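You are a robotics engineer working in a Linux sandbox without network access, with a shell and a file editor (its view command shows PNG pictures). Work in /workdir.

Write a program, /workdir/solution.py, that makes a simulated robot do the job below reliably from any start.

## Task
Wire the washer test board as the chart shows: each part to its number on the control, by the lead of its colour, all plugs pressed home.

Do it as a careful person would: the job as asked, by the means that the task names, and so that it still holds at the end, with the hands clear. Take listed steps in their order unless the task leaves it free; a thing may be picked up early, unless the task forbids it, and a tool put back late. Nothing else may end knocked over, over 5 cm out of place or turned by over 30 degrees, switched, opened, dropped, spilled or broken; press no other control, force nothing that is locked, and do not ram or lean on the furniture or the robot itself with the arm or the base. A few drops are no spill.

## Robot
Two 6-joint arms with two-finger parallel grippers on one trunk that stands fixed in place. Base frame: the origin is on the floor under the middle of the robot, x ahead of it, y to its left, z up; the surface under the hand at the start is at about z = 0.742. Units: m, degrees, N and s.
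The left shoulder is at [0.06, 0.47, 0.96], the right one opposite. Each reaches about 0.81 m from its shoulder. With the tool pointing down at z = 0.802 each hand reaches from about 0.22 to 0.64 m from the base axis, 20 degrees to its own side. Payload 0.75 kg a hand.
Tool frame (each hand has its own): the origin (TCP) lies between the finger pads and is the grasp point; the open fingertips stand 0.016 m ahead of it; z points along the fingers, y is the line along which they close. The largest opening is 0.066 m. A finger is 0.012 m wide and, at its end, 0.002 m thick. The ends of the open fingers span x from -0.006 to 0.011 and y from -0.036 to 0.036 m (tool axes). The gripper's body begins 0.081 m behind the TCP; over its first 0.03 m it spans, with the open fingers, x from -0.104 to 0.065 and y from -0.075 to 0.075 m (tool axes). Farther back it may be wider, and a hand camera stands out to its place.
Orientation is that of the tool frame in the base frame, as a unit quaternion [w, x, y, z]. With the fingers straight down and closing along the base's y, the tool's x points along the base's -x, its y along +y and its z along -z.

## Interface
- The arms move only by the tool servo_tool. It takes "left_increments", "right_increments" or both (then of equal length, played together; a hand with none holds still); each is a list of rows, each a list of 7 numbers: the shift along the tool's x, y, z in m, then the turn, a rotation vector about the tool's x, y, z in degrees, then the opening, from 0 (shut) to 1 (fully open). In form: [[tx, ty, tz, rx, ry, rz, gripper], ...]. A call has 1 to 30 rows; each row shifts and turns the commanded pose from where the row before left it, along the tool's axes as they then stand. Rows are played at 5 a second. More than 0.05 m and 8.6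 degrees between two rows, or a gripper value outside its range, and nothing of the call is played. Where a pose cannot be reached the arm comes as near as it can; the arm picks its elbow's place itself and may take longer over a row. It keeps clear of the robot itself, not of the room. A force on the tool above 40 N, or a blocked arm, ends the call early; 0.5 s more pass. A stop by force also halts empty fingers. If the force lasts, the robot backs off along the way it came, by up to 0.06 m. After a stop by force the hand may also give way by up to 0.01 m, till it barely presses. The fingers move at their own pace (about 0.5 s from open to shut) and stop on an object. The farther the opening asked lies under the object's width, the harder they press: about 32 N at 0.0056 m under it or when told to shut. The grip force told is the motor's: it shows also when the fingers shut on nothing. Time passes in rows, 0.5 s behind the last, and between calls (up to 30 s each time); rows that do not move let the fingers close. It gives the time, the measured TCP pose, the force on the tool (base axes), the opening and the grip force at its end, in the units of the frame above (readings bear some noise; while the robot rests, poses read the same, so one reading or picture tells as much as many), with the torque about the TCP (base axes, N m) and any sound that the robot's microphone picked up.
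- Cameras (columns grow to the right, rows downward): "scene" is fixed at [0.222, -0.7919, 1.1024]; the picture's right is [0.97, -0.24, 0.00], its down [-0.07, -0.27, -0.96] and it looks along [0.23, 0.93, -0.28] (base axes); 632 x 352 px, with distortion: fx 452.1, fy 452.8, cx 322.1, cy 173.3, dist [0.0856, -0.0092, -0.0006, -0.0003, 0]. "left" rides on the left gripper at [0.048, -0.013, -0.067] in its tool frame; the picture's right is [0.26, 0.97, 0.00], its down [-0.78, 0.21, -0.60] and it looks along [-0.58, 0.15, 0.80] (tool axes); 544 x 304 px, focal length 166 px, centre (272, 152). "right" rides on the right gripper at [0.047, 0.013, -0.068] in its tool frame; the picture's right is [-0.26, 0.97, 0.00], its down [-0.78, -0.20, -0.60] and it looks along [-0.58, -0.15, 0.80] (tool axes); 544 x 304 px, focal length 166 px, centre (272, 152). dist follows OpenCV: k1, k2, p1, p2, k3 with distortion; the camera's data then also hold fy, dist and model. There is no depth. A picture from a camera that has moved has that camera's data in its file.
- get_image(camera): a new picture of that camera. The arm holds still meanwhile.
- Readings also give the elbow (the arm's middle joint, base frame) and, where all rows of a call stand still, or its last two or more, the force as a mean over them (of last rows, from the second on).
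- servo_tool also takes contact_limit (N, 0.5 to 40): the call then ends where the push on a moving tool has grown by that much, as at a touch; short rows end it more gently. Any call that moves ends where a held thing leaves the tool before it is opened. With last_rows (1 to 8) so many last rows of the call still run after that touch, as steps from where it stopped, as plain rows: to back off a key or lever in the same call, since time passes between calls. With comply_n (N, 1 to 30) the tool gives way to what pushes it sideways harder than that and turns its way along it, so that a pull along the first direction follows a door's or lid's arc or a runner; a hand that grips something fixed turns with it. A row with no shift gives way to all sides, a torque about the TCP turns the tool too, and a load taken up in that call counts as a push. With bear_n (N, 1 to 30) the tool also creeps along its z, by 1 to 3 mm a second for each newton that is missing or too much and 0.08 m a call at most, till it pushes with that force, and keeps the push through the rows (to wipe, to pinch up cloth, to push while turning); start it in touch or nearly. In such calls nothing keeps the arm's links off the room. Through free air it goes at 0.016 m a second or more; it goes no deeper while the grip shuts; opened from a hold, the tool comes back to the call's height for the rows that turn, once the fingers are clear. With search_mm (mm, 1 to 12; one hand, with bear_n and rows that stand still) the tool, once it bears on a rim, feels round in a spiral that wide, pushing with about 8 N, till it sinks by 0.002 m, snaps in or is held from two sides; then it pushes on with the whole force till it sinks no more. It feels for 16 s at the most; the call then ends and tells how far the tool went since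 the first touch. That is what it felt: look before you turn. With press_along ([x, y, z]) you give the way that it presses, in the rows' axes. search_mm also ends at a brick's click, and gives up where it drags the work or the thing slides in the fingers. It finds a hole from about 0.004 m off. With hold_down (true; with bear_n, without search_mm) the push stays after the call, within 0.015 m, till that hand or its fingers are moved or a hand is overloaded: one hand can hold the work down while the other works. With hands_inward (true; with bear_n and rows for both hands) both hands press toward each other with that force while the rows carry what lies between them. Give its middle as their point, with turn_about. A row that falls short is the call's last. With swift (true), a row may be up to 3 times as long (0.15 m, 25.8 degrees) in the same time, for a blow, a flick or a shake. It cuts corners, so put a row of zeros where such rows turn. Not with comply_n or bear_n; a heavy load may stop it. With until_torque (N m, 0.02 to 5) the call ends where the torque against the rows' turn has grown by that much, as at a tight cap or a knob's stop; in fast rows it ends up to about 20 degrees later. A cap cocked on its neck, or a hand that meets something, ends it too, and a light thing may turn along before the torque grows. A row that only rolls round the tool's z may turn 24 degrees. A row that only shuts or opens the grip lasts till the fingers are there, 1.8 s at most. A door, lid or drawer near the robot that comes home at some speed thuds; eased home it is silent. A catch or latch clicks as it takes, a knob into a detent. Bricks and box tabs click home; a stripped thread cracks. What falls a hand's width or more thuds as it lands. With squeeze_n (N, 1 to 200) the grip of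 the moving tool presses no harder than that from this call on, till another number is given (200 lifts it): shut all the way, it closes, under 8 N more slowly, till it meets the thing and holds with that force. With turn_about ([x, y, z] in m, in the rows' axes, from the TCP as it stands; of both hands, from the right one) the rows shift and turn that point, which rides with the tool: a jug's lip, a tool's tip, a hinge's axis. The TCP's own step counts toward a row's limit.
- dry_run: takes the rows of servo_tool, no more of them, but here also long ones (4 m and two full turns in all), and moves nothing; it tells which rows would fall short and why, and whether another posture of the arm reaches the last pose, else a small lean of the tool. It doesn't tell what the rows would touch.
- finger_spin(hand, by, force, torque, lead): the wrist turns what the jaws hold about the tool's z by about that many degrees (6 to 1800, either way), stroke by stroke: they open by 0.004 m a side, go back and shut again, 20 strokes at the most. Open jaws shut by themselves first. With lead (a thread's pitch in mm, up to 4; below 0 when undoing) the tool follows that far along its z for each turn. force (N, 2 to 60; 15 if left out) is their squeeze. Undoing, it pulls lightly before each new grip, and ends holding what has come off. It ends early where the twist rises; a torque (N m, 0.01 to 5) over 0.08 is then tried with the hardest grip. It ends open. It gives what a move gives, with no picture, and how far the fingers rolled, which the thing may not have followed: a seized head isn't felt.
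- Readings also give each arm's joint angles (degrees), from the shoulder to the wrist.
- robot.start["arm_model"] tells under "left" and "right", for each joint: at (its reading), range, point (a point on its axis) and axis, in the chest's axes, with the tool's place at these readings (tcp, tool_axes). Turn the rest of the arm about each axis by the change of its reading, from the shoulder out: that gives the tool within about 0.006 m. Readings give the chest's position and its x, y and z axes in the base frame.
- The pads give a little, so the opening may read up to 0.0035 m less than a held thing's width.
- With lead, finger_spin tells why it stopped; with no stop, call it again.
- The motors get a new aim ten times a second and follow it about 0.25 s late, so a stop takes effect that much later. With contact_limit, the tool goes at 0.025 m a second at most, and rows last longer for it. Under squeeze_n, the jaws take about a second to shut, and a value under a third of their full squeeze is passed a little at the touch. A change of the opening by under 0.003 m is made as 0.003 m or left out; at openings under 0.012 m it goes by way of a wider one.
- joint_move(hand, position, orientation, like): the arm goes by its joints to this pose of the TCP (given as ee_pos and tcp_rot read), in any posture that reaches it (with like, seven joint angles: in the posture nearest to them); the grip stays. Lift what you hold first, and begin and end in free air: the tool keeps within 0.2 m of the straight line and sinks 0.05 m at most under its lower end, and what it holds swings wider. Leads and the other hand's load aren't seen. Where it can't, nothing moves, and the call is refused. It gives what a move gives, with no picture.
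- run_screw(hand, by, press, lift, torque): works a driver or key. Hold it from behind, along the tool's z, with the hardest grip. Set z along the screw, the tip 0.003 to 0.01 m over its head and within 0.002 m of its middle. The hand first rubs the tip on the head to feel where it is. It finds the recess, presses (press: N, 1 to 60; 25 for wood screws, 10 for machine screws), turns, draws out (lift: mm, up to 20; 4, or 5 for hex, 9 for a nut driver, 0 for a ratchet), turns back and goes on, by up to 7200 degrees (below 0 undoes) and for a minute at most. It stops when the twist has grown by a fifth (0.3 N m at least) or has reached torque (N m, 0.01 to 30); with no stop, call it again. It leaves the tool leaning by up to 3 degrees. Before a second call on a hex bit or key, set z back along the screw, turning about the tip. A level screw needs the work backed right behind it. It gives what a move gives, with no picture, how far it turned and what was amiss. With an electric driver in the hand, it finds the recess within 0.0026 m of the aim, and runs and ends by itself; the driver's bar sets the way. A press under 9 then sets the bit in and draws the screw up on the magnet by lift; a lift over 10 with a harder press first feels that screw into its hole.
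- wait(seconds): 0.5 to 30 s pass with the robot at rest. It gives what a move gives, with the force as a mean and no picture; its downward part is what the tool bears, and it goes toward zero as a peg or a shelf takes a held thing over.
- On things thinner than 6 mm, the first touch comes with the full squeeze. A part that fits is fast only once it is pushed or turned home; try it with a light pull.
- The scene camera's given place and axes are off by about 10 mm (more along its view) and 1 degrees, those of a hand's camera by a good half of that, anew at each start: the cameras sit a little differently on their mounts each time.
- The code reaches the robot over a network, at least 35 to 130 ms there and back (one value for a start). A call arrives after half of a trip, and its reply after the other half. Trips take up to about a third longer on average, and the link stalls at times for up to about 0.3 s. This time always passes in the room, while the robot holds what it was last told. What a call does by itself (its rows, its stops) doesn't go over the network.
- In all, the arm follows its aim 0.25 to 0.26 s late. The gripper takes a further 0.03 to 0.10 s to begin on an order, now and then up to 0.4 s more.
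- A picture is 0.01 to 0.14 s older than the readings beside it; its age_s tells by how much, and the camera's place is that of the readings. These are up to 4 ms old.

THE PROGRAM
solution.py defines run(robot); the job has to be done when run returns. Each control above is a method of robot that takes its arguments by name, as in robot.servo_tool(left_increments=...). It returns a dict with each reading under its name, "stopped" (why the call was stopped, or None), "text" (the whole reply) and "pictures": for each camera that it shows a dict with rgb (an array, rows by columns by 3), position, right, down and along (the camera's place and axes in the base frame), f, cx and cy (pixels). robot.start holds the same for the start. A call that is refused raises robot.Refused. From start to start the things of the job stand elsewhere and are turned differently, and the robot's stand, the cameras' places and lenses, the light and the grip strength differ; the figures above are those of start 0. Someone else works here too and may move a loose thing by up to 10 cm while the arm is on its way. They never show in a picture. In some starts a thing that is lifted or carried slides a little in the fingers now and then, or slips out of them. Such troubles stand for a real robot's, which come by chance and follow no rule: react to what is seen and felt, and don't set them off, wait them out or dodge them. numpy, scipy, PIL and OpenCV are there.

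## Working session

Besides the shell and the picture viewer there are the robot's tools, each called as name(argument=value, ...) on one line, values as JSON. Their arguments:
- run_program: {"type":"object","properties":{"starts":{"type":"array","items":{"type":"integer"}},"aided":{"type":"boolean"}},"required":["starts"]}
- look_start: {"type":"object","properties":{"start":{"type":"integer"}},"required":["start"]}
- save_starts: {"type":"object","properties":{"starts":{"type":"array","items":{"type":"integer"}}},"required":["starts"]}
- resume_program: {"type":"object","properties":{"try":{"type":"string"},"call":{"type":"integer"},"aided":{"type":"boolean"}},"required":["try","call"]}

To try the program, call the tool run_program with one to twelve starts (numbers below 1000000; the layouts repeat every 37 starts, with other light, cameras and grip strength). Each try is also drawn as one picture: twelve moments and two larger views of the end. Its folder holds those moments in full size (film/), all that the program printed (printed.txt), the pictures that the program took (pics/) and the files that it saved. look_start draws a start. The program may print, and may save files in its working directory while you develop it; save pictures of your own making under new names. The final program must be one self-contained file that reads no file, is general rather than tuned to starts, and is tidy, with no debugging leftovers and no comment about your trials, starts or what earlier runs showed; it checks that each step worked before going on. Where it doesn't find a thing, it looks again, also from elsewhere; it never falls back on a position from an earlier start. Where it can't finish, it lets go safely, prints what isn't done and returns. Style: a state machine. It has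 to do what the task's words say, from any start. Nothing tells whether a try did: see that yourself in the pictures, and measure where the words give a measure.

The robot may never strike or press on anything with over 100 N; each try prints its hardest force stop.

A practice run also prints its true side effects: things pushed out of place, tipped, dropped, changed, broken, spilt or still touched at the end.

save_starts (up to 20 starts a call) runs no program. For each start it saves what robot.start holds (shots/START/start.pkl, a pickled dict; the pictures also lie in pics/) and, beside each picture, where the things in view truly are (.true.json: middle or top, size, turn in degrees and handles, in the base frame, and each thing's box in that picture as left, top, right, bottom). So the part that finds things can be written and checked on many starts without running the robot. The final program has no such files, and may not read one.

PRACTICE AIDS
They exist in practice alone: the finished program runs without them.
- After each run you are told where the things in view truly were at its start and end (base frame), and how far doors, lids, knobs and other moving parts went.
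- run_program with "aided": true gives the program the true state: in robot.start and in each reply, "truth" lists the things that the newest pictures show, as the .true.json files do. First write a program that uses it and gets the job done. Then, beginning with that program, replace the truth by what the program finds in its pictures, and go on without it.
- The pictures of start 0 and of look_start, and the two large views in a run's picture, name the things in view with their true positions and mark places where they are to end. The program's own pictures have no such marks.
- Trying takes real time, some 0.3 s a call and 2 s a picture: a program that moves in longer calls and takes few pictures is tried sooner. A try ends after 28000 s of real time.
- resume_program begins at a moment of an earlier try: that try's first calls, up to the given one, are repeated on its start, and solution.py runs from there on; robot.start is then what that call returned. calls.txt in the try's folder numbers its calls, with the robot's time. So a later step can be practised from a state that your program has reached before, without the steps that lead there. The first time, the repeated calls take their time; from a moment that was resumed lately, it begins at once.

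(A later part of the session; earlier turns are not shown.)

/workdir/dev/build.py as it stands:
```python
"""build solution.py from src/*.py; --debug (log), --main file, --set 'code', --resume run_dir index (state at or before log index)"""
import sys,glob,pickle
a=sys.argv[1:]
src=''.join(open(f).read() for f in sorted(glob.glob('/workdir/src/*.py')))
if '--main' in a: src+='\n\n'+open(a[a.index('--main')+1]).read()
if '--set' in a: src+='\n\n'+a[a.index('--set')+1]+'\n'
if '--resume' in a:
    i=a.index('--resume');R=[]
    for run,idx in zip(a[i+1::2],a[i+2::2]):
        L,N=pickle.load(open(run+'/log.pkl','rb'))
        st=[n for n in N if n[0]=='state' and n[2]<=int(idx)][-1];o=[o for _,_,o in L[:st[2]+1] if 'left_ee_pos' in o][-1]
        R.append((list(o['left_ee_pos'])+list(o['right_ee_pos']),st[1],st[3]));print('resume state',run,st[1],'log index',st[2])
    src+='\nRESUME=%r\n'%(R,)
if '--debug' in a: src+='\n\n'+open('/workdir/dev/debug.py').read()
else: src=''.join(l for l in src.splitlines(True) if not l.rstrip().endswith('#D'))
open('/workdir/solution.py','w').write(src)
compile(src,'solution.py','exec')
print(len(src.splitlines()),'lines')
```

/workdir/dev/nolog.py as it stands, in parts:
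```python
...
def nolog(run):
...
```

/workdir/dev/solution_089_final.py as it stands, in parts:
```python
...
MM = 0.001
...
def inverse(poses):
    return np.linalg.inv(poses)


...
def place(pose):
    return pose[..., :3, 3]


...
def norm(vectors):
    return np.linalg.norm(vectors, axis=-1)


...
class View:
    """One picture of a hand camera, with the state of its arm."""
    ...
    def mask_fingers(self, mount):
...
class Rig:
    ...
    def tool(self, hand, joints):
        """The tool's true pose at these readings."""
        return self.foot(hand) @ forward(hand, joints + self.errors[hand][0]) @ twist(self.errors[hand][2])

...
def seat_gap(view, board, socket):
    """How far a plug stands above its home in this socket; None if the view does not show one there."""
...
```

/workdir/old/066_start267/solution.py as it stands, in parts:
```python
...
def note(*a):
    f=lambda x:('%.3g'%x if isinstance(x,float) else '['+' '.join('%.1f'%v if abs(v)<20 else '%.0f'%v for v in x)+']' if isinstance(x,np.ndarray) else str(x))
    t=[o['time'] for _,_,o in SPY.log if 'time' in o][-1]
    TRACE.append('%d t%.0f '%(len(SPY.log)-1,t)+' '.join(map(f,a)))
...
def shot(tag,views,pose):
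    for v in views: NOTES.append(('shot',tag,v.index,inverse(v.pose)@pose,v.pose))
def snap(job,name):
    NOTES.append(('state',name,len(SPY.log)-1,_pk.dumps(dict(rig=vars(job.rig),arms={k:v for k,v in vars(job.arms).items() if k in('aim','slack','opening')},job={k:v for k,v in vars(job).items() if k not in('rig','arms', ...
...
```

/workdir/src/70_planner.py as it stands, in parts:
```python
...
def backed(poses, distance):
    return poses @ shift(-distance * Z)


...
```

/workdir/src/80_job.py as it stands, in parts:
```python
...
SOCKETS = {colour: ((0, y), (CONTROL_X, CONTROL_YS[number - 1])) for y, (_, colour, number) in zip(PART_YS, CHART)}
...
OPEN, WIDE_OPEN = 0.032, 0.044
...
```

save_starts(starts=[3120,3121,3122,3123,3124,3125,3126,3127,3128,3129,3130,3131,3132,3133,3134,3135,3136,3137,3138,3139])

```text
shots/3120: start.pkl, pics/000_scene.true.json, pics/000_right.true.json, pics/000_left.true.json
shots/3121: start.pkl, pics/000_scene.true.json, pics/000_right.true.json, pics/000_left.true.json
shots/3122: start.pkl, pics/000_scene.true.json, pics/000_right.true.json, pics/000_left.true.json
shots/3123: start.pkl, pics/000_scene.true.json, pics/000_right.true.json, pics/000_left.true.json
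shots/3124: start.pkl, pics/000_scene.true.json, pics/000_right.true.json, pics/000_left.true.json
shots/3125: start.pkl, pics/000_scene.true.json, pics/000_right.true.json, pics/000_left.true.json
shots/3126: start.pkl, pics/000_scene.true.json, pics/000_right.true.json, pics/000_left.true.json
shots/3127: start.pkl, pics/000_scene.true.json, pics/000_right.true.json, pics/000_left.true.json
shots/3128: start.pkl, pics/000_scene.true.json, pics/000_right.true.json, pics/000_left.true.json
shots/3129: start.pkl, pics/000_scene.true.json, pics/000_right.true.json, pics/000_left.true.json
shots/3130: start.pkl, pics/000_scene.true.json, pics/000_right.true.json, pics/000_left.true.json
shots/3131: start.pkl, pics/000_scene.true.json, pics/000_right.true.json, pics/000_left.true.json
shots/3132: start.pkl, pics/000_scene.true.json, pics/000_right.true.json, pics/000_left.true.json
shots/3133: start.pkl, pics/000_scene.true.json, pics/000_right.true.json, pics/000_left.true.json
shots/3134: start.pkl, pics/000_scene.true.json, pics/000_right.true.json, pics/000_left.true.json
shots/3135: start.pkl, pics/000_scene.true.json, pics/000_right.true.json, pics/000_left.true.json
shots/3136: start.pkl, pics/000_scene.true.json, pics/000_right.true.json, pics/000_left.true.json
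shots/3137: start.pkl, pics/000_scene.true.json, pics/000_right.true.json, pics/000_left.true.json
shots/3138: start.pkl, pics/000_scene.true.json, pics/000_right.true.json, pics/000_left.true.json
shots/3139: start.pkl, pics/000_scene.true.json, pics/000_right.true.json, pics/000_left.true.json
```

save_starts(starts=[3140,3141,3142,3143,3144,3145,3146,3147,3148,3149,3150,3151,3152,3153,3154,3155,3156,3157,3158,3159])

```text
shots/3140: start.pkl, pics/000_scene.true.json, pics/000_right.true.json, pics/000_left.true.json
shots/3141: start.pkl, pics/000_scene.true.json, pics/000_right.true.json, pics/000_left.true.json
shots/3142: start.pkl, pics/000_scene.true.json, pics/000_right.true.json, pics/000_left.true.json
shots/3143: start.pkl, pics/000_scene.true.json, pics/000_right.true.json, pics/000_left.true.json
shots/3144: start.pkl, pics/000_scene.true.json, pics/000_right.true.json, pics/000_left.true.json
shots/3145: start.pkl, pics/000_scene.true.json, pics/000_right.true.json, pics/000_left.true.json
shots/3146: start.pkl, pics/000_scene.true.json, pics/000_right.true.json, pics/000_left.true.json
shots/3147: start.pkl, pics/000_scene.true.json, pics/000_right.true.json, pics/000_left.true.json
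shots/3148: start.pkl, pics/000_scene.true.json, pics/000_right.true.json, pics/000_left.true.json
shots/3149: start.pkl, pics/000_scene.true.json, pics/000_right.true.json, pics/000_left.true.json
shots/3150: start.pkl, pics/000_scene.true.json, pics/000_right.true.json, pics/000_left.true.json
shots/3151: start.pkl, pics/000_scene.true.json, pics/000_right.true.json, pics/000_left.true.json
shots/3152: start.pkl, pics/000_scene.true.json, pics/000_right.true.json, pics/000_left.true.json
shots/3153: start.pkl, pics/000_scene.true.json, pics/000_right.true.json, pics/000_left.true.json
shots/3154: start.pkl, pics/000_scene.true.json, pics/000_right.true.json, pics/000_left.true.json
shots/3155: start.pkl, pics/000_scene.true.json, pics/000_right.true.json, pics/000_left.true.json
shots/3156: start.pkl, pics/000_scene.true.json, pics/000_right.true.json, pics/000_left.true.json
shots/3157: start.pkl, pics/000_scene.true.json, pics/000_right.true.json, pics/000_left.true.json
shots/3158: start.pkl, pics/000_scene.true.json, pics/000_right.true.json, pics/000_left.true.json
shots/3159: start.pkl, pics/000_scene.true.json, pics/000_right.true.json, pics/000_left.true.json
```

```bash
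cd /workdir && cat > dev/offsets.py <<'EOF'
import glob,json,numpy as np,os
R=[]
ran={int(d.split('start')[-1].split('_')[0]) for d in glob.glob('/workdir/runs/*start*')}
for d in glob.glob('/workdir/shots/*'):
    n=int(os.path.basename(d));P={}
    for f in glob.glob(d+'/pics/*.true.json'):
        J=json.load(open(f));J=J if isinstance(J,list) else J.get('things',[])
        for t in J:
            if 'plug' in t['name']: P.setdefault(t['name'],set()).add(tuple(t['centre']))
    if not P: continue
    near=min(max(c[0] for c in v) for v in P.values())
    far=max(min(np.hypot(c[0]-.06,abs(c[1])-.47) for c in v) for v in P.values())
    R.append((n,round(near,3),round(float(far),3),sum(map(len,P.values())),n in ran))
print(len(R));print(sorted(R,key=lambda r:r[1])[:14]);print(sorted(R,key=lambda r:-r[2])[:12])
EOF
python3 dev/offsets.py
```

```text
200
[(300, 0.23, 0.603, 9, False), (3112, 0.23, 0.603, 9, False), (3149, 0.23, 0.603, 10, False), (374, 0.23, 0.603, 10, False), (41, 0.23, 0.603, 10, True), (337, 0.23, 0.603, 9, False), (4, 0.23, 0.603, 9, True), (348, 0.231, 0.504, 9, False), (3123, 0.231, 0.504, 9, False), (52, 0.231, 0.504, 10, False), (311, 0.231, 0.504, 10, True), (15, 0.231, 0.504, 10, False), (14, 0.239, 0.477, 9, True), (347, 0.239, 0.477, 9, False)]
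[(318, 0.349, 0.657, 10, False), (3130, 0.349, 0.657, 10, False), (59, 0.349, 0.657, 10, True), (355, 0.349, 0.657, 10, True), (22, 0.349, 0.657, 10, False), (354, 0.408, 0.656, 10, True), (317, 0.408, 0.656, 10, False), (21, 0.408, 0.656, 10, True), (3129, 0.408, 0.656, 10, False), (58, 0.408, 0.656, 10, False), (363, 0.48, 0.645, 10, True), (27, 0.337, 0.643, 10, False)]
```

```bash
cd /workdir && cat >> dev/offsets.py <<'EOF'
import collections
by=collections.defaultdict(list)
for r in R: by[r[0]%37].append(r)
out=[]
for l,rs in by.items():
    m=np.median([r[1] for r in rs]),np.median([r[2] for r in rs])
    out+=[(r[0],l,r[1],round(r[1]-float(m[0]),3),r[2],r[4]) for r in rs if abs(r[1]-m[0])>.012 and abs(r[2]-m[1])>.004]
print(len(out),sorted(out,key=lambda r:r[2]))
print(sorted(by[20]))
EOF
python3 dev/offsets.py | tail -2
```

```text
23 [(3119, 11, 0.249, -0.025, 0.445, False), (3156, 11, 0.249, -0.025, 0.445, False), (11, 11, 0.249, -0.025, 0.445, False), (3124, 16, 0.254, -0.095, 0.473, False), (349, 16, 0.254, -0.095, 0.473, True), (48, 11, 0.299, 0.025, 0.489, False), (344, 11, 0.299, 0.025, 0.489, False), (307, 11, 0.299, 0.025, 0.489, True), (357, 24, 0.301, 0.049, 0.561, True), (356, 23, 0.322, 0.056, 0.524, True), (57, 20, 0.325, -0.049, 0.517, True), (340, 7, 0.326, 0.05, 0.515, True), (377, 7, 0.326, 0.05, 0.515, False), (3115, 7, 0.326, 0.05, 0.515, False), (12, 12, 0.348, 0.1, 0.582, False), (8, 8, 0.38, 0.099, 0.508, True), (304, 8, 0.38, 0.099, 0.508, False), (3101, 30, 0.38, 0.052, 0.55, False), (372, 2, 0.385, 0.103, 0.525, True), (346, 13, 0.393, 0.103, 0.545, True), (312, 16, 0.394, 0.045, 0.604, True), (324, 28, 0.448, 0.1, 0.548, True), (363, 30, 0.48, 0.152, 0.645, True)]
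[(20, 0.374, 0.548, 10, False), (57, 0.325, 0.517, 10, True), (316, 0.374, 0.548, 10, True), (353, 0.374, 0.548, 10, False), (3128, 0.374, 0.548, 10, False)]
```

```bash
cd /workdir && python3 dev/build.py --debug --set 'ORDER=("red",)' --resume runs/091_start3054 444
```

```text
resume state runs/091_start3054 find log index 444
1844 lines
```

resume_program(try="091_start3054", call=444, aided=true)

```text
start 3054: the program ran to its end; ended at 1095 s after 157 calls; force stops 0; side effects: none; picture: runs/097_start3054/film.png
truly, at the start (base frame, m): yellow lead middle [0.404, 0.414, 0.733]; yellow plug middle [0.403, 0.308, 0.736], turned -167.0 degrees; yellow plug middle [0.45, 0.319, 0.736], turned -167.0 degrees; red plug middle [0.222, -0.189, 0.736], turned -16.0 degrees; blue lead middle [0.17, 0.433, 0.733]; blue plug middle [0.242, 0.355, 0.736], turned -150.0 degrees; green lead middle [0.497, -0.284, 0.733]; green plug middle [0.416, -0.216, 0.736], turned 37.0 degrees; green plug middle [0.454, -0.188, 0.736], turned 37.0 degrees; black lead middle [0.296, 0.42, 0.733]; black plug middle [0.298, 0.314, 0.736], turned -166.0 degrees; black plug middle [0.345, 0.325, 0.736], turned -166.0 degrees; wiring chart middle [0.597, 0.028, 0.863], turned -91.0 degrees
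truly, at the end (base frame, m): yellow lead middle [0.404, 0.414, 0.733]; yellow plug middle [0.403, 0.308, 0.736], turned -167.0 degrees; yellow plug middle [0.45, 0.319, 0.736], turned -167.0 degrees; red lead middle [0.395, 0.139, 0.809]; red plug middle [0.427, 0.178, 0.788], turned -88.0 degrees; red plug middle [0.294, 0.142, 0.788], turned -88.0 degrees; blue lead middle [0.36, -0.001, 0.824]; blue plug middle [0.296, 0.07, 0.788], turned 92.0 degrees; blue plug middle [0.432, 0.022, 0.788], turned -90.0 degrees; green lead middle [0.399, -0.003, 0.806]; green plug middle [0.299, -0.002, 0.788], turned 93.0 degrees; green plug middle [0.434, -0.03, 0.788], turned 91.0 degrees; black lead middle [0.379, -0.009, 0.817]; black plug middle [0.431, 0.074, 0.788], turned -88.0 degrees; black plug middle [0.301, -0.074, 0.788], turned -88.0 degrees
Not done: the yellow lead is not plugged into the coin drop.
Not done: the yellow lead is not plugged into control 2.
real 299 s, cpu 20 s, pics 37, rss 204 MB
```

```bash
cd /workdir && cp dev/solution_089_final.py solution.py; r=$(ls runs | tail -1); echo $r; grep -v "held\|pressed\|hover\|seat" runs/$r/trace.txt | cut -c1-150 | head -50
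```

```text
097_start3054
6 t805 seen red [-88 -256 -39 75] [-128 -242 -38 59] [-88 -257 -38 35] [-127 -244 -37 41] [-129 -238 -37 25]
6 t805 rake 19.2 5.47 right [-95 -237 -47] [-67 -312 -47]
13 t817 stroke 10.9
15 t822 ===== red (0, 72) left
21 t829 seen red [-67 -312 -39 78] [-67 -312 -39 42] [-67 -311 -39 39] [-65 -311 -41 31] [-64 -313 -35 27]
24 t836 pick right 0.802 0.295 [-67 -312 -39] [57 -1.1 -0.1] [147 6.4 -98]
26 t839 pick right 0.804 0.638 [-67 -312 -39] [-57 -4.0 0.8] [-9.8 112 6.6]
31 t843 straddle 0 [0.3 -0.6 -0.1]
32 t844 shut right 17.1 [13.1 -0.7 17.2] -112 -9.9
34 t846 meet 3.03 [85 -5.8 494] [0.3 -0.8 0.5] [42 26 54 94 60 -134] [29 15.9 79 107 80 28]
42 t862 shut left 17.4 [5.5 1.6 14.8] 30 -0.211
65 t914 ===== red (134.7, 104) left
71 t923 seen red [-3.1 273 -36 79] [-1.0 270 -35 31] [-2.5 273 -35 47] [-1.3 274 -39 36] [-6.7 274 -38 24]
74 t929 pick left 0.801 0.501 [-2.9 273 -36] [54 -18.8 -1.3] [-0.0 -82 -0.0]
76 t931 pick left 0.794 0.479 [-2.6 273 -35] [54 -18.3 -2.8] [-0.0 -75 0.0]
82 t937 blocked [1.4 1.3 0.7]
82 t937 straddle 0 [-0.7 -1.5 1.2]
82 t937 eased [-4.3 5.7 24]
84 t939 shut left 16.8 [6.9 -1.3 12.5] 74.7 -0.179
86 t940 meet 3.28 [83 39 214] [0.9 0.4 0.4] [31 19.3 86 44 76 118] [48 36 84 111 46 79] [24 19.0 119 103 72 65]
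93 t957 shut right 16.8 [0.5 -0.9 22] 165 0.0339
101 t965 shut left 16.8 [4.5 -0.5 14.6] 27.4 -0.175
156 t1092 inspected 8
```

```bash
cd /workdir && python3 dev/build.py && cp -r src dev/src_098 && cp solution.py dev/solution_098.py && grep -c "note(\|shot(\|snap(\|#D\|open(\|pickle\|truth\|RESUME" solution.py; awk 'length>120' solution.py | wc -l; diff dev/solution_089_final.py solution.py | grep -c '^[<>]'
```

```text
1763 lines
0
0
38
```

run_program(starts=[48213,90577,133904,207651,288042,351777,419360,502918,617245,730481,845126,961539])

```text
start 48213: the program ran to its end; ended at 1277 s after 689 calls; force stops 0; side effects: none; picture: runs/098_start48213/film.png
truly, at the start (base frame, m): yellow lead middle [0.476, 0.286, 0.74]; yellow plug middle [0.447, 0.184, 0.743], turned 177.0 degrees; yellow plug middle [0.495, 0.182, 0.743], turned 177.0 degrees; red lead middle [0.269, -0.414, 0.74]; red plug middle [0.246, -0.311, 0.743], turned 0.0 degrees; red plug middle [0.294, -0.311, 0.743], turned 0.0 degrees; blue lead middle [0.264, 0.291, 0.74]; blue plug middle [0.234, 0.189, 0.743], turned 177.0 degrees; blue plug middle [0.282, 0.186, 0.743], turned 177.0 degrees; green lead middle [0.416, -0.461, 0.74]; green plug middle [0.405, -0.356, 0.743], turned -7.0 degrees; green plug middle [0.452, -0.361, 0.743], turned -7.0 degrees; black lead middle [0.363, 0.28, 0.74]; black plug middle [0.355, 0.174, 0.743], turned -171.0 degrees; black plug middle [0.403, 0.181, 0.743], turned -171.0 degrees; wiring chart middle [0.667, 0.025, 0.87], turned -79.0 degrees
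truly, at the end (base frame, m): yellow lead middle [0.408, 0.002, 0.872]; yellow plug middle [0.473, -0.021, 0.795], turned -92.0 degrees; yellow plug middle [0.343, 0.074, 0.795], turned 88.0 degrees; red lead middle [0.44, -0.01, 0.816]; red plug middle [0.475, 0.031, 0.794], turned -92.0 degrees; red plug middle [0.34, 0.003, 0.795], turned -94.0 degrees; blue lead middle [0.398, -0.128, 0.833]; blue plug middle [0.338, -0.069, 0.795], turned 88.0 degrees; blue plug middle [0.47, -0.125, 0.795], turned -92.0 degrees; green lead middle [0.42, -0.181, 0.801]; green plug middle [0.468, -0.176, 0.795], turned -92.0 degrees; green plug middle [0.336, -0.141, 0.794], turned 89.0 degrees; black lead middle [0.432, -0.161, 0.84]; black plug middle [0.333, -0.213, 0.794], turned -91.0 degrees; black plug middle [0.472, -0.074, 0.794], turned -91.0 degrees

start 90577: the program ran to its end; ended at 1412 s after 757 calls; force stops 0; side effects: none; picture: runs/098_start90577/film.png
truly, at the start (base frame, m): yellow lead middle [0.626, 0.429, 0.745]; yellow plug middle [0.578, 0.335, 0.748], turned 166.0 degrees; yellow plug middle [0.625, 0.324, 0.748], turned 166.0 degrees; red lead middle [0.43, -0.321, 0.745]; red plug middle [0.426, -0.216, 0.748], turned -11.0 degrees; red plug middle [0.473, -0.225, 0.748], turned -11.0 degrees; blue lead middle [0.4, 0.426, 0.745]; blue plug middle [0.356, 0.329, 0.748], turned 169.0 degrees; blue plug middle [0.404, 0.32, 0.748], turned 169.0 degrees; green lead middle [0.56, -0.347, 0.745]; green plug middle [0.549, -0.242, 0.748], turned -7.0 degrees; green plug middle [0.597, -0.248, 0.748], turned -7.0 degrees; black lead middle [0.487, 0.439, 0.745]; black plug middle [0.471, 0.334, 0.748], turned -176.0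 degrees; black plug middle [0.519, 0.338, 0.748], turned -176.0 degrees
truly, at the end (base frame, m): yellow lead middle [0.555, 0.172, 0.839]; yellow plug middle [0.451, 0.186, 0.799], turned 95.0 degrees; yellow plug middle [0.594, 0.107, 0.799], turned 96.0 degrees; red lead middle [0.551, 0.16, 0.82]; red plug middle [0.458, 0.113, 0.8], turned -84.0 degrees; red plug middle [0.588, 0.159, 0.799], turned 97.0 degrees; blue lead middle [0.541, -0.007, 0.808]; blue plug middle [0.465, 0.042, 0.799], turned 95.0 degrees; blue plug middle [0.604, 0.004, 0.8], turned -86.0 degrees; green lead middle [0.557, -0.071, 0.798]; green plug middle [0.472, -0.029, 0.799], turned 96.0 degrees; green plug middle [0.609, -0.048, 0.799], turned -85.0 degrees; black lead middle [0.541, -0.029, 0.81]; black plug middle [0.599, 0.056, 0.8], turned 96.0 degrees; black plug middle [0.479, -0.101, 0.8], turned -85.0 degrees
In meet: stopped in row 5 (left hand): the held thing left the tool; the commanded pose is now the measured one
In lift: stopped in row 6 (left hand): the held thing left the tool; the commanded pose is now the measured one

start 133904: the program ran to its end; ended at 1377 s after 720 calls; force stops 0; side effects: none; picture: runs/098_start133904/film.png
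truly, at the start (base frame, m): yellow lead middle [0.626, 0.429, 0.736]; yellow plug middle [0.578, 0.335, 0.739], turned 166.0 degrees; yellow plug middle [0.625, 0.324, 0.739], turned 166.0 degrees; red lead middle [0.43, -0.321, 0.736]; red plug middle [0.426, -0.216, 0.739], turned -11.0 degrees; red plug middle [0.473, -0.225, 0.739], turned -11.0 degrees; blue lead middle [0.4, 0.426, 0.736]; blue plug middle [0.356, 0.329, 0.739], turned 169.0 degrees; blue plug middle [0.404, 0.32, 0.739], turned 169.0 degrees; green lead middle [0.56, -0.347, 0.736]; green plug middle [0.549, -0.242, 0.739], turned -7.0 degrees; green plug middle [0.597, -0.248, 0.739], turned -7.0 degrees; black lead middle [0.487, 0.439, 0.736]; black plug middle [0.471, 0.334, 0.739], turned -176.0 degrees; black plug middle [0.519, 0.338, 0.739], turned -176.0 degrees
truly, at the end (base frame, m): yellow lead middle [0.554, 0.174, 0.83]; yellow plug middle [0.451, 0.186, 0.791], turned 95.0 degrees; yellow plug middle [0.593, 0.107, 0.79], turned 97.0 degrees; red lead middle [0.534, 0.172, 0.805]; red plug middle [0.458, 0.114, 0.791], turned 95.0 degrees; red plug middle [0.588, 0.159, 0.791], turned -84.0 degrees; blue lead middle [0.545, -0.006, 0.802]; blue plug middle [0.466, 0.043, 0.791], turned 95.0 degrees; blue plug middle [0.604, 0.004, 0.791], turned -85.0 degrees; green lead middle [0.558, -0.071, 0.791]; green plug middle [0.472, -0.029, 0.79], turned 96.0 degrees; green plug middle [0.609, -0.048, 0.791], turned -85.0 degrees; black lead middle [0.574, -0.042, 0.832]; black plug middle [0.599, 0.056, 0.791], turned -84.0 degrees; black plug middle [0.479, -0.1, 0.791], turned -84.0 degrees
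In hand_over: the plug has turned between the fingers

start 207651: the program ran to its end; ended at 1441 s after 757 calls; force stops 0; side effects: none; picture: runs/098_start207651/film.png
truly, at the start (base frame, m): yellow lead middle [0.514, 0.393, 0.735]; yellow plug middle [0.492, 0.289, 0.738], turned -179.0 degrees; yellow plug middle [0.539, 0.29, 0.738], turned -179.0 degrees; red lead middle [0.303, -0.344, 0.735]; red plug middle [0.242, -0.258, 0.738], turned 22.0 degrees; red plug middle [0.286, -0.239, 0.738], turned 22.0 degrees; blue lead middle [0.251, 0.363, 0.735]; blue plug middle [0.228, 0.259, 0.738], turned -179.0 degrees; blue plug middle [0.276, 0.26, 0.738], turned -179.0 degrees; green lead middle [0.454, -0.323, 0.735]; green plug middle [0.43, -0.22, 0.738], turned -1.0 degrees; green plug middle [0.478, -0.22, 0.738], turned -1.0 degrees; black lead middle [0.376, 0.395, 0.735]; black plug middle [0.375, 0.288, 0.738], turned -168.0 degrees; black plug middle [0.422, 0.299, 0.738], turned -168.0 degrees; wiring chart middle [0.7, -0.022, 0.865], turned -82.0 degrees
truly, at the end (base frame, m): yellow lead middle [0.461, 0.12, 0.82]; yellow plug middle [0.357, 0.161, 0.79], turned 86.0 degrees; yellow plug middle [0.485, 0.062, 0.79], turned 87.0 degrees; red lead middle [0.435, 0.124, 0.797]; red plug middle [0.488, 0.114, 0.789], turned 87.0 degrees; red plug middle [0.353, 0.09, 0.79], turned -94.0 degrees; blue lead middle [0.412, -0.052, 0.816]; blue plug middle [0.349, 0.018, 0.789], turned 86.0 degrees; blue plug middle [0.48, -0.041, 0.79], turned -94.0 degrees; green lead middle [0.429, -0.092, 0.799]; green plug middle [0.345, -0.054, 0.79], turned 87.0 degrees; green plug middle [0.477, -0.094, 0.789],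 turned 87.0 degrees; black lead middle [0.437, -0.073, 0.83]; black plug middle [0.483, 0.01, 0.79], turned 87.0 degrees; black plug middle [0.341, -0.126, 0.789], turned -93.0 degrees

start 288042: the program ran to its end; ended at 1265 s after 668 calls; force stops 0; side effects: none; picture: runs/098_start288042/film.png
truly, at the start (base frame, m): yellow lead middle [0.536, 0.447, 0.745]; yellow plug middle [0.543, 0.342, 0.748], turned -163.0 degrees; yellow plug middle [0.589, 0.356, 0.748], turned -163.0 degrees; red lead middle [0.327, -0.28, 0.745]; red plug middle [0.339, -0.175, 0.748], turned -20.0 degrees; red plug middle [0.384, -0.191, 0.748], turned -20.0 degrees; blue lead middle [0.257, 0.448, 0.745]; blue plug middle [0.242, 0.343, 0.748], turned -175.0 degrees; blue plug middle [0.29, 0.347, 0.748], turned -175.0 degrees; green lead middle [0.514, -0.264, 0.745]; green plug middle [0.494, -0.16, 0.748], turned -2.0 degrees; green plug middle [0.542, -0.162, 0.748], turned -2.0 degrees; black lead middle [0.399, 0.497, 0.745]; black plug middle [0.379, 0.393, 0.748], turned -178.0 degrees; black plug middle [0.427, 0.395, 0.748], turned -178.0 degrees
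truly, at the end (base frame, m): yellow lead middle [0.447, 0.236, 0.844]; yellow plug middle [0.489, 0.162, 0.8], turned -84.0 degrees; yellow plug middle [0.348, 0.242, 0.8], turned 95.0 degrees; red lead middle [0.428, 0.217, 0.806]; red plug middle [0.485, 0.214, 0.8], turned 96.0 degrees; red plug middle [0.354, 0.17, 0.8], turned -86.0 degrees; blue lead middle [0.451, 0.112, 0.814]; blue plug middle [0.499, 0.058, 0.8], turned -84.0 degrees; blue plug middle [0.361, 0.098, 0.8], turned 95.0 degrees; green lead middle [0.459, -0.005, 0.808]; green plug middle [0.367, 0.027, 0.8], turned 95.0 degrees; green plug middle [0.503, 0.006, 0.8], turned 94.0 degrees; black lead middle [0.43, 0.024, 0.813]; black plug middle [0.373, -0.045, 0.8], turned -85.0 degrees; black plug middle [0.494, 0.11, 0.8], turned -85.0 degrees

start 351777: the program ran to its end; ended at 1345 s after 738 calls; force stops 0; side effects: none; picture: runs/098_start351777/film.png
truly, at the start (base frame, m): yellow lead middle [0.679, 0.33, 0.742]; yellow plug middle [0.616, 0.245, 0.746], turned 156.0 degrees; yellow plug middle [0.66, 0.226, 0.746], turned 156.0 degrees; red lead middle [0.42, -0.387, 0.742]; red plug middle [0.442, -0.284, 0.746], turned -25.0 degrees; red plug middle [0.485, -0.304, 0.746], turned -25.0 degrees; blue lead middle [0.323, 0.344, 0.743]; blue plug middle [0.299, 0.237, 0.746], turned 176.0 degrees; blue plug middle [0.344, 0.246, 0.746], turned 175.0 degrees; green lead middle [0.54, -0.339, 0.742]; green plug middle [0.485, -0.246, 0.746], turned 4.0 degrees; green plug middle [0.533, -0.242, 0.746], turned 4.0 degrees; black lead middle [0.37, 0.369, 0.743]; black plug middle [0.403, 0.276, 0.746], turned -142.0 degrees; black plug middle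 [0.444, 0.285, 0.746], turned -148.0 degrees
truly, at the end (base frame, m): yellow lead middle [0.524, 0.13, 0.84]; yellow plug middle [0.569, 0.054, 0.797], turned -83.0 degrees; red lead middle [0.514, 0.106, 0.809]; red plug middle [0.563, 0.106, 0.797], turned 97.0 degrees; red plug middle [0.434, 0.059, 0.797], turned -84.0 degrees; blue lead middle [0.507, -0.087, 0.842]; blue plug middle [0.442, -0.013, 0.797], turned -84.0 degrees; blue plug middle [0.581, -0.049, 0.797], turned -84.0 degrees; green lead middle [0.54, -0.053, 0.812]; green plug middle [0.45, -0.085, 0.797], turned 96.0 degrees; green plug middle [0.587, -0.101, 0.797], turned 97.0 degrees; black lead middle [0.531, -0.076, 0.814]; black plug middle [0.459, -0.156, 0.797], turned -84.0 degrees; black plug middle [0.575, 0.002, 0.797], turned -85.0 degrees

start 419360: the program ran to its end; ended at 1506 s after 783 calls; force stops 1, the hardest at 40 N; side effects: none; picture: runs/098_start419360/film.png
truly, at the start (base frame, m): yellow lead middle [0.476, 0.286, 0.736]; yellow plug middle [0.447, 0.184, 0.739], turned 177.0 degrees; yellow plug middle [0.495, 0.182, 0.739], turned 177.0 degrees; red lead middle [0.269, -0.414, 0.736]; red plug middle [0.246, -0.311, 0.739], turned 0.0 degrees; red plug middle [0.294, -0.311, 0.739], turned 0.0 degrees; blue lead middle [0.264, 0.291, 0.736]; blue plug middle [0.234, 0.189, 0.739], turned 177.0 degrees; blue plug middle [0.282, 0.186, 0.739], turned 177.0 degrees; green lead middle [0.416, -0.461, 0.736]; green plug middle [0.405, -0.356, 0.739], turned -7.0 degrees; green plug middle [0.452, -0.361, 0.739], turned -7.0 degrees; black lead middle [0.363, 0.28, 0.736]; black plug middle [0.355, 0.174, 0.739], turned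 -171.0 degrees; black plug middle [0.403, 0.181, 0.739], turned -171.0 degrees; wiring chart middle [0.667, 0.025, 0.866], turned -79.0 degrees
truly, at the end (base frame, m): yellow lead middle [0.418, -0.008, 0.843]; yellow plug middle [0.473, -0.021, 0.791], turned -91.0 degrees; yellow plug middle [0.343, 0.074, 0.792], turned 88.0 degrees; red lead middle [0.44, -0.015, 0.809]; red plug middle [0.475, 0.031, 0.791], turned -92.0 degrees; red plug middle [0.34, 0.003, 0.791], turned -93.0 degrees; blue lead middle [0.403, -0.13, 0.819]; blue plug middle [0.338, -0.069, 0.791], turned 88.0 degrees; blue plug middle [0.47, -0.125, 0.791], turned -92.0 degrees; green lead middle [0.419, -0.186, 0.797]; green plug middle [0.468, -0.177, 0.791], turned -92.0 degrees; green plug middle [0.336, -0.141, 0.791], turned 89.0 degrees; black lead middle [0.432, -0.161, 0.835]; black plug middle [0.333, -0.213, 0.791], turned -91.0 degrees; black plug middle [0.472, -0.073, 0.791], turned -92.0 degrees
In check: stopped in row 26 (left hand): the force on the tool passed its limit at 40 N (the readings are from after the stop); the commanded pose is now the measured one

start 502918: the program ran to its end; ended at 1241 s after 682 calls; force stops 0; side effects: none; picture: runs/098_start502918/film.png
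truly, at the start (base frame, m): yellow lead middle [0.474, 0.373, 0.738]; yellow plug middle [0.493, 0.269, 0.741], turned -156.0 degrees; yellow plug middle [0.537, 0.289, 0.741], turned -156.0 degrees; red lead middle [0.306, -0.317, 0.738]; red plug middle [0.287, -0.213, 0.741], turned -3.0 degrees; red plug middle [0.335, -0.216, 0.741], turned -3.0 degrees; blue lead middle [0.221, 0.369, 0.738]; blue plug middle [0.239, 0.264, 0.741], turned 177.0 degrees; green lead middle [0.431, -0.373, 0.738]; green plug middle [0.389, -0.276, 0.741], turned 10.0 degrees; green plug middle [0.437, -0.268, 0.741], turned 10.0 degrees; black lead middle [0.382, 0.414, 0.738]; black plug middle [0.359, 0.31, 0.741], turned -179.0 degrees; black plug middle [0.407, 0.31, 0.741], turned -179.0 degrees; wiring chart middle [0.688, 0.086, 0.868], turned -93.0 degrees
truly, at the end (base frame, m): yellow lead middle [0.428, 0.131, 0.83]; yellow plug middle [0.326, 0.165, 0.793], turned 88.0 degrees; yellow plug middle [0.458, 0.071, 0.793], turned 90.0 degrees; red lead middle [0.403, 0.132, 0.798]; red plug middle [0.459, 0.123, 0.793], turned 90.0 degrees; red plug middle [0.324, 0.093, 0.792], turned -92.0 degrees; blue lead middle [0.381, -0.062, 0.833]; blue plug middle [0.323, 0.021, 0.793], turned -91.0 degrees; blue plug middle [0.456, -0.033, 0.792], turned -93.0 degrees; green lead middle [0.416, -0.099, 0.8]; green plug middle [0.322, -0.051, 0.792], turned 90.0 degrees; green plug middle [0.455, -0.085, 0.792], turned -92.0 degrees; black lead middle [0.387, -0.032, 0.804]; black plug middle [0.457, 0.019, 0.792], turned 90.0 degrees; black plug middle [0.32, -0.123, 0.792], turned -90.0 degrees

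start 617245: the program ran to its end; ended at 1160 s after 639 calls; force stops 0; side effects: none; picture: runs/098_start617245/film.png
truly, at the start (base frame, m): yellow lead middle [0.427, 0.396, 0.742]; yellow plug middle [0.418, 0.291, 0.745], turned -172.0 degrees; yellow plug middle [0.465, 0.297, 0.745], turned -172.0 degrees; red lead middle [0.302, -0.346, 0.742]; red plug middle [0.285, -0.242, 0.745], turned -4.0 degrees; red plug middle [0.333, -0.245, 0.745], turned -4.0 degrees; blue lead middle [0.237, 0.365, 0.742]; blue plug middle [0.201, 0.265, 0.745], turned 174.0 degrees; blue plug middle [0.249, 0.259, 0.745], turned 174.0 degrees; green lead middle [0.484, -0.323, 0.742]; green plug middle [0.435, -0.229, 0.745], turned 14.0 degrees; green plug middle [0.482, -0.218, 0.745], turned 14.0 degrees; black lead middle [0.328, 0.356, 0.742]; black plug middle [0.308, 0.251, 0.745], turned -178.0 degrees; black plug middle [0.356, 0.253, 0.745], turned -178.0 degrees; wiring chart middle [0.69, 0.057, 0.872], turned -82.0 degrees
truly, at the end (base frame, m): yellow lead middle [0.412, 0.127, 0.823]; yellow plug middle [0.451, 0.064, 0.797], turned -88.0 degrees; red lead middle [0.396, 0.12, 0.805]; red plug middle [0.449, 0.116, 0.797], turned 92.0 degrees; blue lead middle [0.393, -0.021, 0.803]; blue plug middle [0.318, 0.007, 0.797], turned 92.0 degrees; blue plug middle [0.454, -0.04, 0.797], turned -89.0 degrees; green lead middle [0.418, -0.089, 0.809]; green plug middle [0.321, -0.065, 0.797], turned 92.0 degrees; green plug middle [0.456, -0.092, 0.797], turned 93.0 degrees; black lead middle [0.386, -0.043, 0.808]; black plug middle [0.452, 0.011, 0.797], turned 92.0 degrees; black plug middle [0.323, -0.136, 0.797],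 turned -87.0 degrees

start 730481: the program ran to its end; ended at 1375 s after 728 calls; force stops 0; side effects: none; picture: runs/098_start730481/film.png
truly, at the start (base frame, m): yellow lead middle [0.66, 0.229, 0.75]; yellow plug middle [0.609, 0.136, 0.753], turned 164.0 degrees; yellow plug middle [0.655, 0.123, 0.753], turned 164.0 degrees; red lead middle [0.285, -0.392, 0.75]; red plug middle [0.291, -0.286, 0.753], turned -16.0 degrees; red plug middle [0.337, -0.3, 0.753], turned -16.0 degrees; blue lead middle [0.391, 0.264, 0.75]; blue plug middle [0.367, 0.16, 0.753], turned -179.0 degrees; blue plug middle [0.415, 0.161, 0.753], turned -179.0 degrees; green lead middle [0.417, -0.422, 0.75]; green plug middle [0.426, -0.317, 0.753], turned -18.0 degrees; green plug middle [0.472, -0.332, 0.753], turned -18.0 degrees; black lead middle [0.545, 0.256, 0.75]; black plug middle [0.488, 0.166, 0.753], turned 160.0 degrees; black plug middle [0.533, 0.15, 0.753], turned 160.0 degrees
truly, at the end (base frame, m): yellow lead middle [0.542, 0.003, 0.819]; yellow plug middle [0.457, 0.059, 0.805], turned 83.0 degrees; yellow plug middle [0.58, -0.048, 0.805], turned 83.0 degrees; red lead middle [0.542, 0.021, 0.823]; red plug middle [0.449, -0.013, 0.805], turned -97.0 degrees; red plug middle [0.585, 0.004, 0.805], turned 83.0 degrees; blue lead middle [0.511, -0.109, 0.822]; blue plug middle [0.568, -0.151, 0.805], turned -98.0 degrees; blue plug middle [0.44, -0.085, 0.805], turned -96.0 degrees; green lead middle [0.542, -0.154, 0.822]; green plug middle [0.562, -0.203, 0.805], turned 85.0 degrees; green plug middle [0.433, -0.156, 0.805], turned 83.0 degrees; black lead middle [0.521, -0.198, 0.864]; black plug middle [0.425,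 -0.228, 0.805], turned -96.0 degrees; black plug middle [0.573, -0.1, 0.805], turned 84.0 degrees

start 845126: the program ran to its end; ended at 1202 s after 670 calls; force stops 0; side effects: none; picture: runs/098_start845126/film.png
truly, at the start (base frame, m): yellow lead middle [0.528, 0.329, 0.742]; yellow plug middle [0.518, 0.224, 0.745], turned -172.0 degrees; yellow plug middle [0.566, 0.23, 0.745], turned -172.0 degrees; red lead middle [0.459, -0.39, 0.743]; red plug middle [0.388, -0.309, 0.745], turned 30.0 degrees; red plug middle [0.433, -0.29, 0.745], turned 30.0 degrees; blue lead middle [0.279, 0.325, 0.742]; blue plug middle [0.284, 0.219, 0.745], turned -164.0 degrees; blue plug middle [0.33, 0.232, 0.745], turned -164.0 degrees; green lead middle [0.516, -0.403, 0.742]; green plug middle [0.484, -0.305, 0.745], turned 3.0 degrees; green plug middle [0.528, -0.296, 0.745], turned 5.0 degrees; black lead middle [0.461, 0.362, 0.742]; black plug middle [0.416, 0.265, 0.745], turned 168.0 degrees; black plug middle [0.463, 0.255, 0.745], turned 168.0 degrees; wiring chart middle [0.689, -0.014, 0.871], turned -87.0 degrees
truly, at the end (base frame, m): yellow lead middle [0.494, 0.103, 0.825]; yellow plug middle [0.393, 0.119, 0.797], turned 92.0 degrees; yellow plug middle [0.531, 0.033, 0.796], turned 93.0 degrees; red lead middle [0.473, 0.091, 0.803]; red plug middle [0.529, 0.085, 0.796], turned 92.0 degrees; red plug middle [0.396, 0.048, 0.796], turned -89.0 degrees; blue lead middle [0.461, -0.104, 0.841]; blue plug middle [0.399, -0.024, 0.796], turned -88.0 degrees; blue plug middle [0.535, -0.072, 0.796], turned -88.0 degrees; green lead middle [0.511, -0.09, 0.816]; green plug middle [0.537, -0.124, 0.796], turned 93.0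 degrees; green plug middle [0.402, -0.096, 0.796], turned 93.0 degrees; black lead middle [0.488, -0.105, 0.854]; black plug middle [0.533, -0.02, 0.796], turned 91.0 degrees; black plug middle [0.404, -0.168, 0.796], turned -87.0 degrees

start 961539: the program ran to its end; ended at 1261 s after 657 calls; force stops 0; side effects: none; picture: runs/098_start961539/film.png
truly, at the start (base frame, m): yellow lead middle [0.555, 0.368, 0.741]; yellow plug middle [0.555, 0.263, 0.744], turned -167.0 degrees; yellow plug middle [0.602, 0.274, 0.744], turned -167.0 degrees; red lead middle [0.322, -0.326, 0.741]; red plug middle [0.328, -0.221, 0.744], turned -16.0 degrees; red plug middle [0.374, -0.234, 0.744], turned -16.0 degrees; blue lead middle [0.321, 0.388, 0.741]; blue plug middle [0.352, 0.286, 0.744], turned -150.0 degrees; blue plug middle [0.394, 0.31, 0.744], turned -150.0 degrees; green lead middle [0.648, -0.33, 0.741]; green plug middle [0.567, -0.261, 0.744], turned 37.0 degrees; green plug middle [0.606, -0.233, 0.744], turned 37.0 degrees; black lead middle [0.448, 0.375, 0.741]; black plug middle [0.45, 0.269, 0.744], turned -166.0 degrees; black plug middle [0.496, 0.28, 0.744], turned -166.0 degrees
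truly, at the end (base frame, m): yellow lead middle [0.52, 0.085, 0.828]; yellow plug middle [0.444, 0.169, 0.795], turned 93.0 degrees; yellow plug middle [0.581, 0.081, 0.796], turned 92.0 degrees; red lead middle [0.542, 0.138, 0.816]; red plug middle [0.446, 0.097, 0.795], turned -88.0 degrees; red plug middle [0.579, 0.133, 0.795], turned 92.0 degrees; blue lead middle [0.507, -0.034, 0.827]; blue plug middle [0.448, 0.025, 0.795], turned 92.0 degrees; blue plug middle [0.584, -0.023, 0.795], turned -89.0 degrees; green lead middle [0.539, -0.087, 0.801]; green plug middle [0.451, -0.048, 0.795], turned 92.0 degrees; green plug middle [0.586, -0.075, 0.796], turned 92.0 degrees; black lead middle [0.517, -0.045, 0.818]; black plug middle [0.453, -0.119, 0.795], turned -88.0 degrees; black plug middle [0.582, 0.029, 0.796], turned -88.0 degrees
```

```bash
cd /workdir && cmp solution.py dev/solution_098.py && echo same; cat /tmp/t5.py; ls; ls -d */098* 2>/dev/null | head -20
```

```text
same
exec(open('/workdir/dev/nolog.py').read())
job,view,F=nolog('090_start3062')
rig=job.rig;ims=[]
for f in F[-11:]:
    v=view(f);T=inverse(rig.board)@rig.tool(v.hand,v.joints)
    so=min((s for p in SOCKETS.values() for s in p),key=lambda s:norm(place(backed(T,-0.045))[:2]/MM-s))
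    print(v.index,so)
    if so in((0,0),(0,72)):
        v2=View(dict(json.load(open(f[:-3]+'json')),rgb=cv2.imread(f)[...,::-1]),v.hand,v.joints,OPEN);v2.pose=v.pose;v2.mask_fingers(rig.mount[v.hand])
        print('   gap mm',seat_gap(v2,rig.board,so)/MM)
        ims.append(cv2.resize(cv2.imread(f)[:230,110:430],None,fx=2,fy=2,interpolation=cv2.INTER_CUBIC))
cv2.imwrite('view/c3062.png',np.hstack(ims))
dev
old
pics
runs
shots
solution.py
src
start0
view
runs/098_start133904
runs/098_start207651
runs/098_start288042
runs/098_start351777
runs/098_start419360
runs/098_start48213
runs/098_start502918
runs/098_start617245
runs/098_start730481
runs/098_start845126
runs/098_start90577
runs/098_start961539
```

```bash
cd /workdir && cat > /tmp/t6.py <<'EOF'
exec(open('/workdir/dev/nolog.py').read())
import sys
name=sys.argv[1]
job,view,F=nolog('098_start'+name)
rig=job.rig;ims=[]
print(SOCKETS)
for f in F[-14:]:
    v=view(f);T=inverse(rig.board)@rig.tool(v.hand,v.joints)
    so=min((s for p in SOCKETS.values() for s in p),key=lambda s:norm(place(backed(T,-0.045))[:2]/MM-s))
    print(v.index,so)
    v2=View(dict(json.load(open(f[:-3]+'json')),rgb=cv2.imread(f)[...,::-1]),v.hand,v.joints,OPEN);v2.pose=v.pose;v2.mask_fingers(rig.mount[v.hand])
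    try:
        g=seat_gap(v2,rig.board,so)
        print('   gap mm',None if g is None else g/MM)
    except Exception as e: print('   err',e)
    im=cv2.resize(cv2.imread(f)[:230,110:430],None,fx=1.25,fy=1.25,interpolation=cv2.INTER_CUBIC)
    cv2.putText(im,str(v.index)+str(so),(5,20),0,0.6,(0,255,0),2)
    ims.append(im)
while len(ims)%4: ims.append(np.zeros_like(ims[0]))
cv2.imwrite('view/c'+name+'.png',np.vstack([np.hstack(ims[i:i+4]) for i in range(0,len(ims),4)]))
EOF
for n in 351777 617245 419360; do (python3 /tmp/t6.py $n > /tmp/o$n.txt 2>&1 &) ; done; sleep 60; tail -n 40 /tmp/o351777.txt /tmp/o617245.txt /tmp/o419360.txt; ls runs/098_start351777 runs/098_start351777/film
```

```text
==> /tmp/o351777.txt <==
   gap mm None
727_right (0, 72)
seat (0, 72) -0.2819711661801296 0.7753816819229834
   gap mm -0.2819711661801296
734_left (134.7, 52)
seat (134.7, 52) 2.80345026955896 0.305643542870501
   gap mm None
748_left (134.7, 52)
seat (134.7, 52) 1.9561574195913938 0.7249592241582685
   gap mm 1.9561574195913938
753_left (0, 72)
seat (0, 72) 1.3397272152565414 0.6774861229094506
   gap mm 1.3397272152565414
757_left (0, 144)
seat (0, 144) 1.2946952087315147 0.7382307304268403
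   gap mm 1.2946952087315147
762_left (134.7, 52)
seat (134.7, 52) 1.112071744580162 0.6831020536794007
   gap mm 1.112071744580162
766_left (134.7, 104)
seat (134.7, 104) 0.09438184510095508 0.7901954522755038
   gap mm 0.09438184510095508
771_right (0, -144)
seat (0, -144) 0.897629017193882 0.8630709244264224
   gap mm 0.897629017193882
775_right (0, -72)
seat (0, -72) 0.15824674723697804 0.7222878334053021
   gap mm 0.15824674723697804
779_right (0, 0)
seat (0, 0) 0.29470918821282777 0.7802701984255563
   gap mm 0.29470918821282777
783_right (134.7, -104)
seat (134.7, -104) 0.007138098007193356 0.7322780033470369
   gap mm 0.007138098007193356
787_right (134.7, -52)
seat (134.7, -52) -0.3782321264840184 0.6581601265047767
   gap mm -0.3782321264840184
792_right (134.7, 0)
seat (134.7, 0) 0.07967380658037122 0.8564901939006716
   gap mm 0.07967380658037122

==> /tmp/o617245.txt <==
   gap mm None
630_right (134.7, 52)
seat (134.7, 52) 2.6665009866692744 0.506070647489906
   gap mm 2.6665009866692744
636_left (134.7, 52)
seat (134.7, 52) 1.9859701854051461 0.2948736836951231
   gap mm None
646_left (134.7, 52)
seat (134.7, 52) 0.2606651598360324 0.7189815621720468
   gap mm 0.2606651598360324
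651_left (0, 0)
seat (0, 0) 0.18878519814899006 0.8254991470960992
   gap mm 0.18878519814899006
655_left (0, 72)
seat (0, 72) 0.4229641414105962 0.8476721606817611
   gap mm 0.4229641414105962
659_left (0, 144)
seat (0, 144) 0.1307811970741626 0.7646683638371725
   gap mm 0.1307811970741626
664_left (134.7, 0)
seat (134.7, 0) 0.4224945124692721 0.748499397009802
   gap mm 0.4224945124692721
668_left (134.7, 52)
seat (134.7, 52) -0.17899440989071103 0.7057526871429516
   gap mm -0.17899440989071103
672_left (134.7, 104)
seat (134.7, 104) 0.06871103337971539 0.7677232778564252
   gap mm 0.06871103337971539
677_right (0, -144)
seat (0, -144) 0.26242710784272855 0.8579588906697213
   gap mm 0.26242710784272855
681_right (0, -72)
seat (0, -72) 0.36335428794092983 0.7992462757004662
   gap mm 0.36335428794092983
686_right (134.7, -104)
seat (134.7, -104) -0.23323726549565027 0.7373631875539484
   gap mm -0.23323726549565027
690_right (134.7, -52)
seat (134.7, -52) -0.27485478890648607 0.7267684985182328
   gap mm -0.27485478890648607

==> /tmp/o419360.txt <==
   gap mm 2.4710274081252703
792_left (134.7, 52)
seat (134.7, 52) 0.022354865525084148 0.6337686549441848
   gap mm 0.022354865525084148
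797_left (0, 72)
seat (0, 72) -0.14991085500196144 0.7127858109224714
   gap mm -0.14991085500196144
801_left (0, 144)
seat (0, 144) 1.246388080535625 0.6667810964221725
   gap mm 1.246388080535625
803_left (0, 144)
seat (0, 144) 0.993074505802931 0.7529104149434647
   gap mm 0.993074505802931
805_left (0, 144)
seat (0, 144) 1.374822814860992 0.6505378376113629
   gap mm 1.374822814860992
810_left (134.7, 52)
seat (134.7, 52) -0.7637251793340203 0.6442437867178102
   gap mm -0.7637251793340203
814_left (134.7, 104)
seat (134.7, 104) -0.7357361962716552 0.7113041145677166
   gap mm -0.7357361962716552
819_right (0, -144)
seat (0, -144) -0.5672391761865088 0.7953110632825788
   gap mm -0.5672391761865088
823_right (0, -72)
seat (0, -72) 0.0015043044489261841 0.7915675381903277
   gap mm 0.0015043044489261841
827_right (0, 0)
seat (0, 0) -0.37963545772281637 0.7514498937610099
   gap mm -0.37963545772281637
831_right (134.7, -104)
seat (134.7, -104) -1.4581849999659084 0.46776548259033796
   gap mm -1.4581849999659084
835_right (134.7, -52)
seat (134.7, -52) -0.3638654512381409 0.7039587801429472
   gap mm -0.3638654512381409
840_right (134.7, 0)
seat (134.7, 0) -0.38999536540458457 0.7235317174725877
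   gap mm -0.38999536540458457
runs/098_start351777:
calls.txt
film
film.png
pics
printed.txt
solution.py

runs/098_start351777/film:
00_0s.png
01_41s.png
02_109s.png
03_160s.png
04_230s.png
05_322s.png
06_449s.png
07_635s.png
08_869s.png
09_1024s.png
10_1197s.png
11_1345s.png
```

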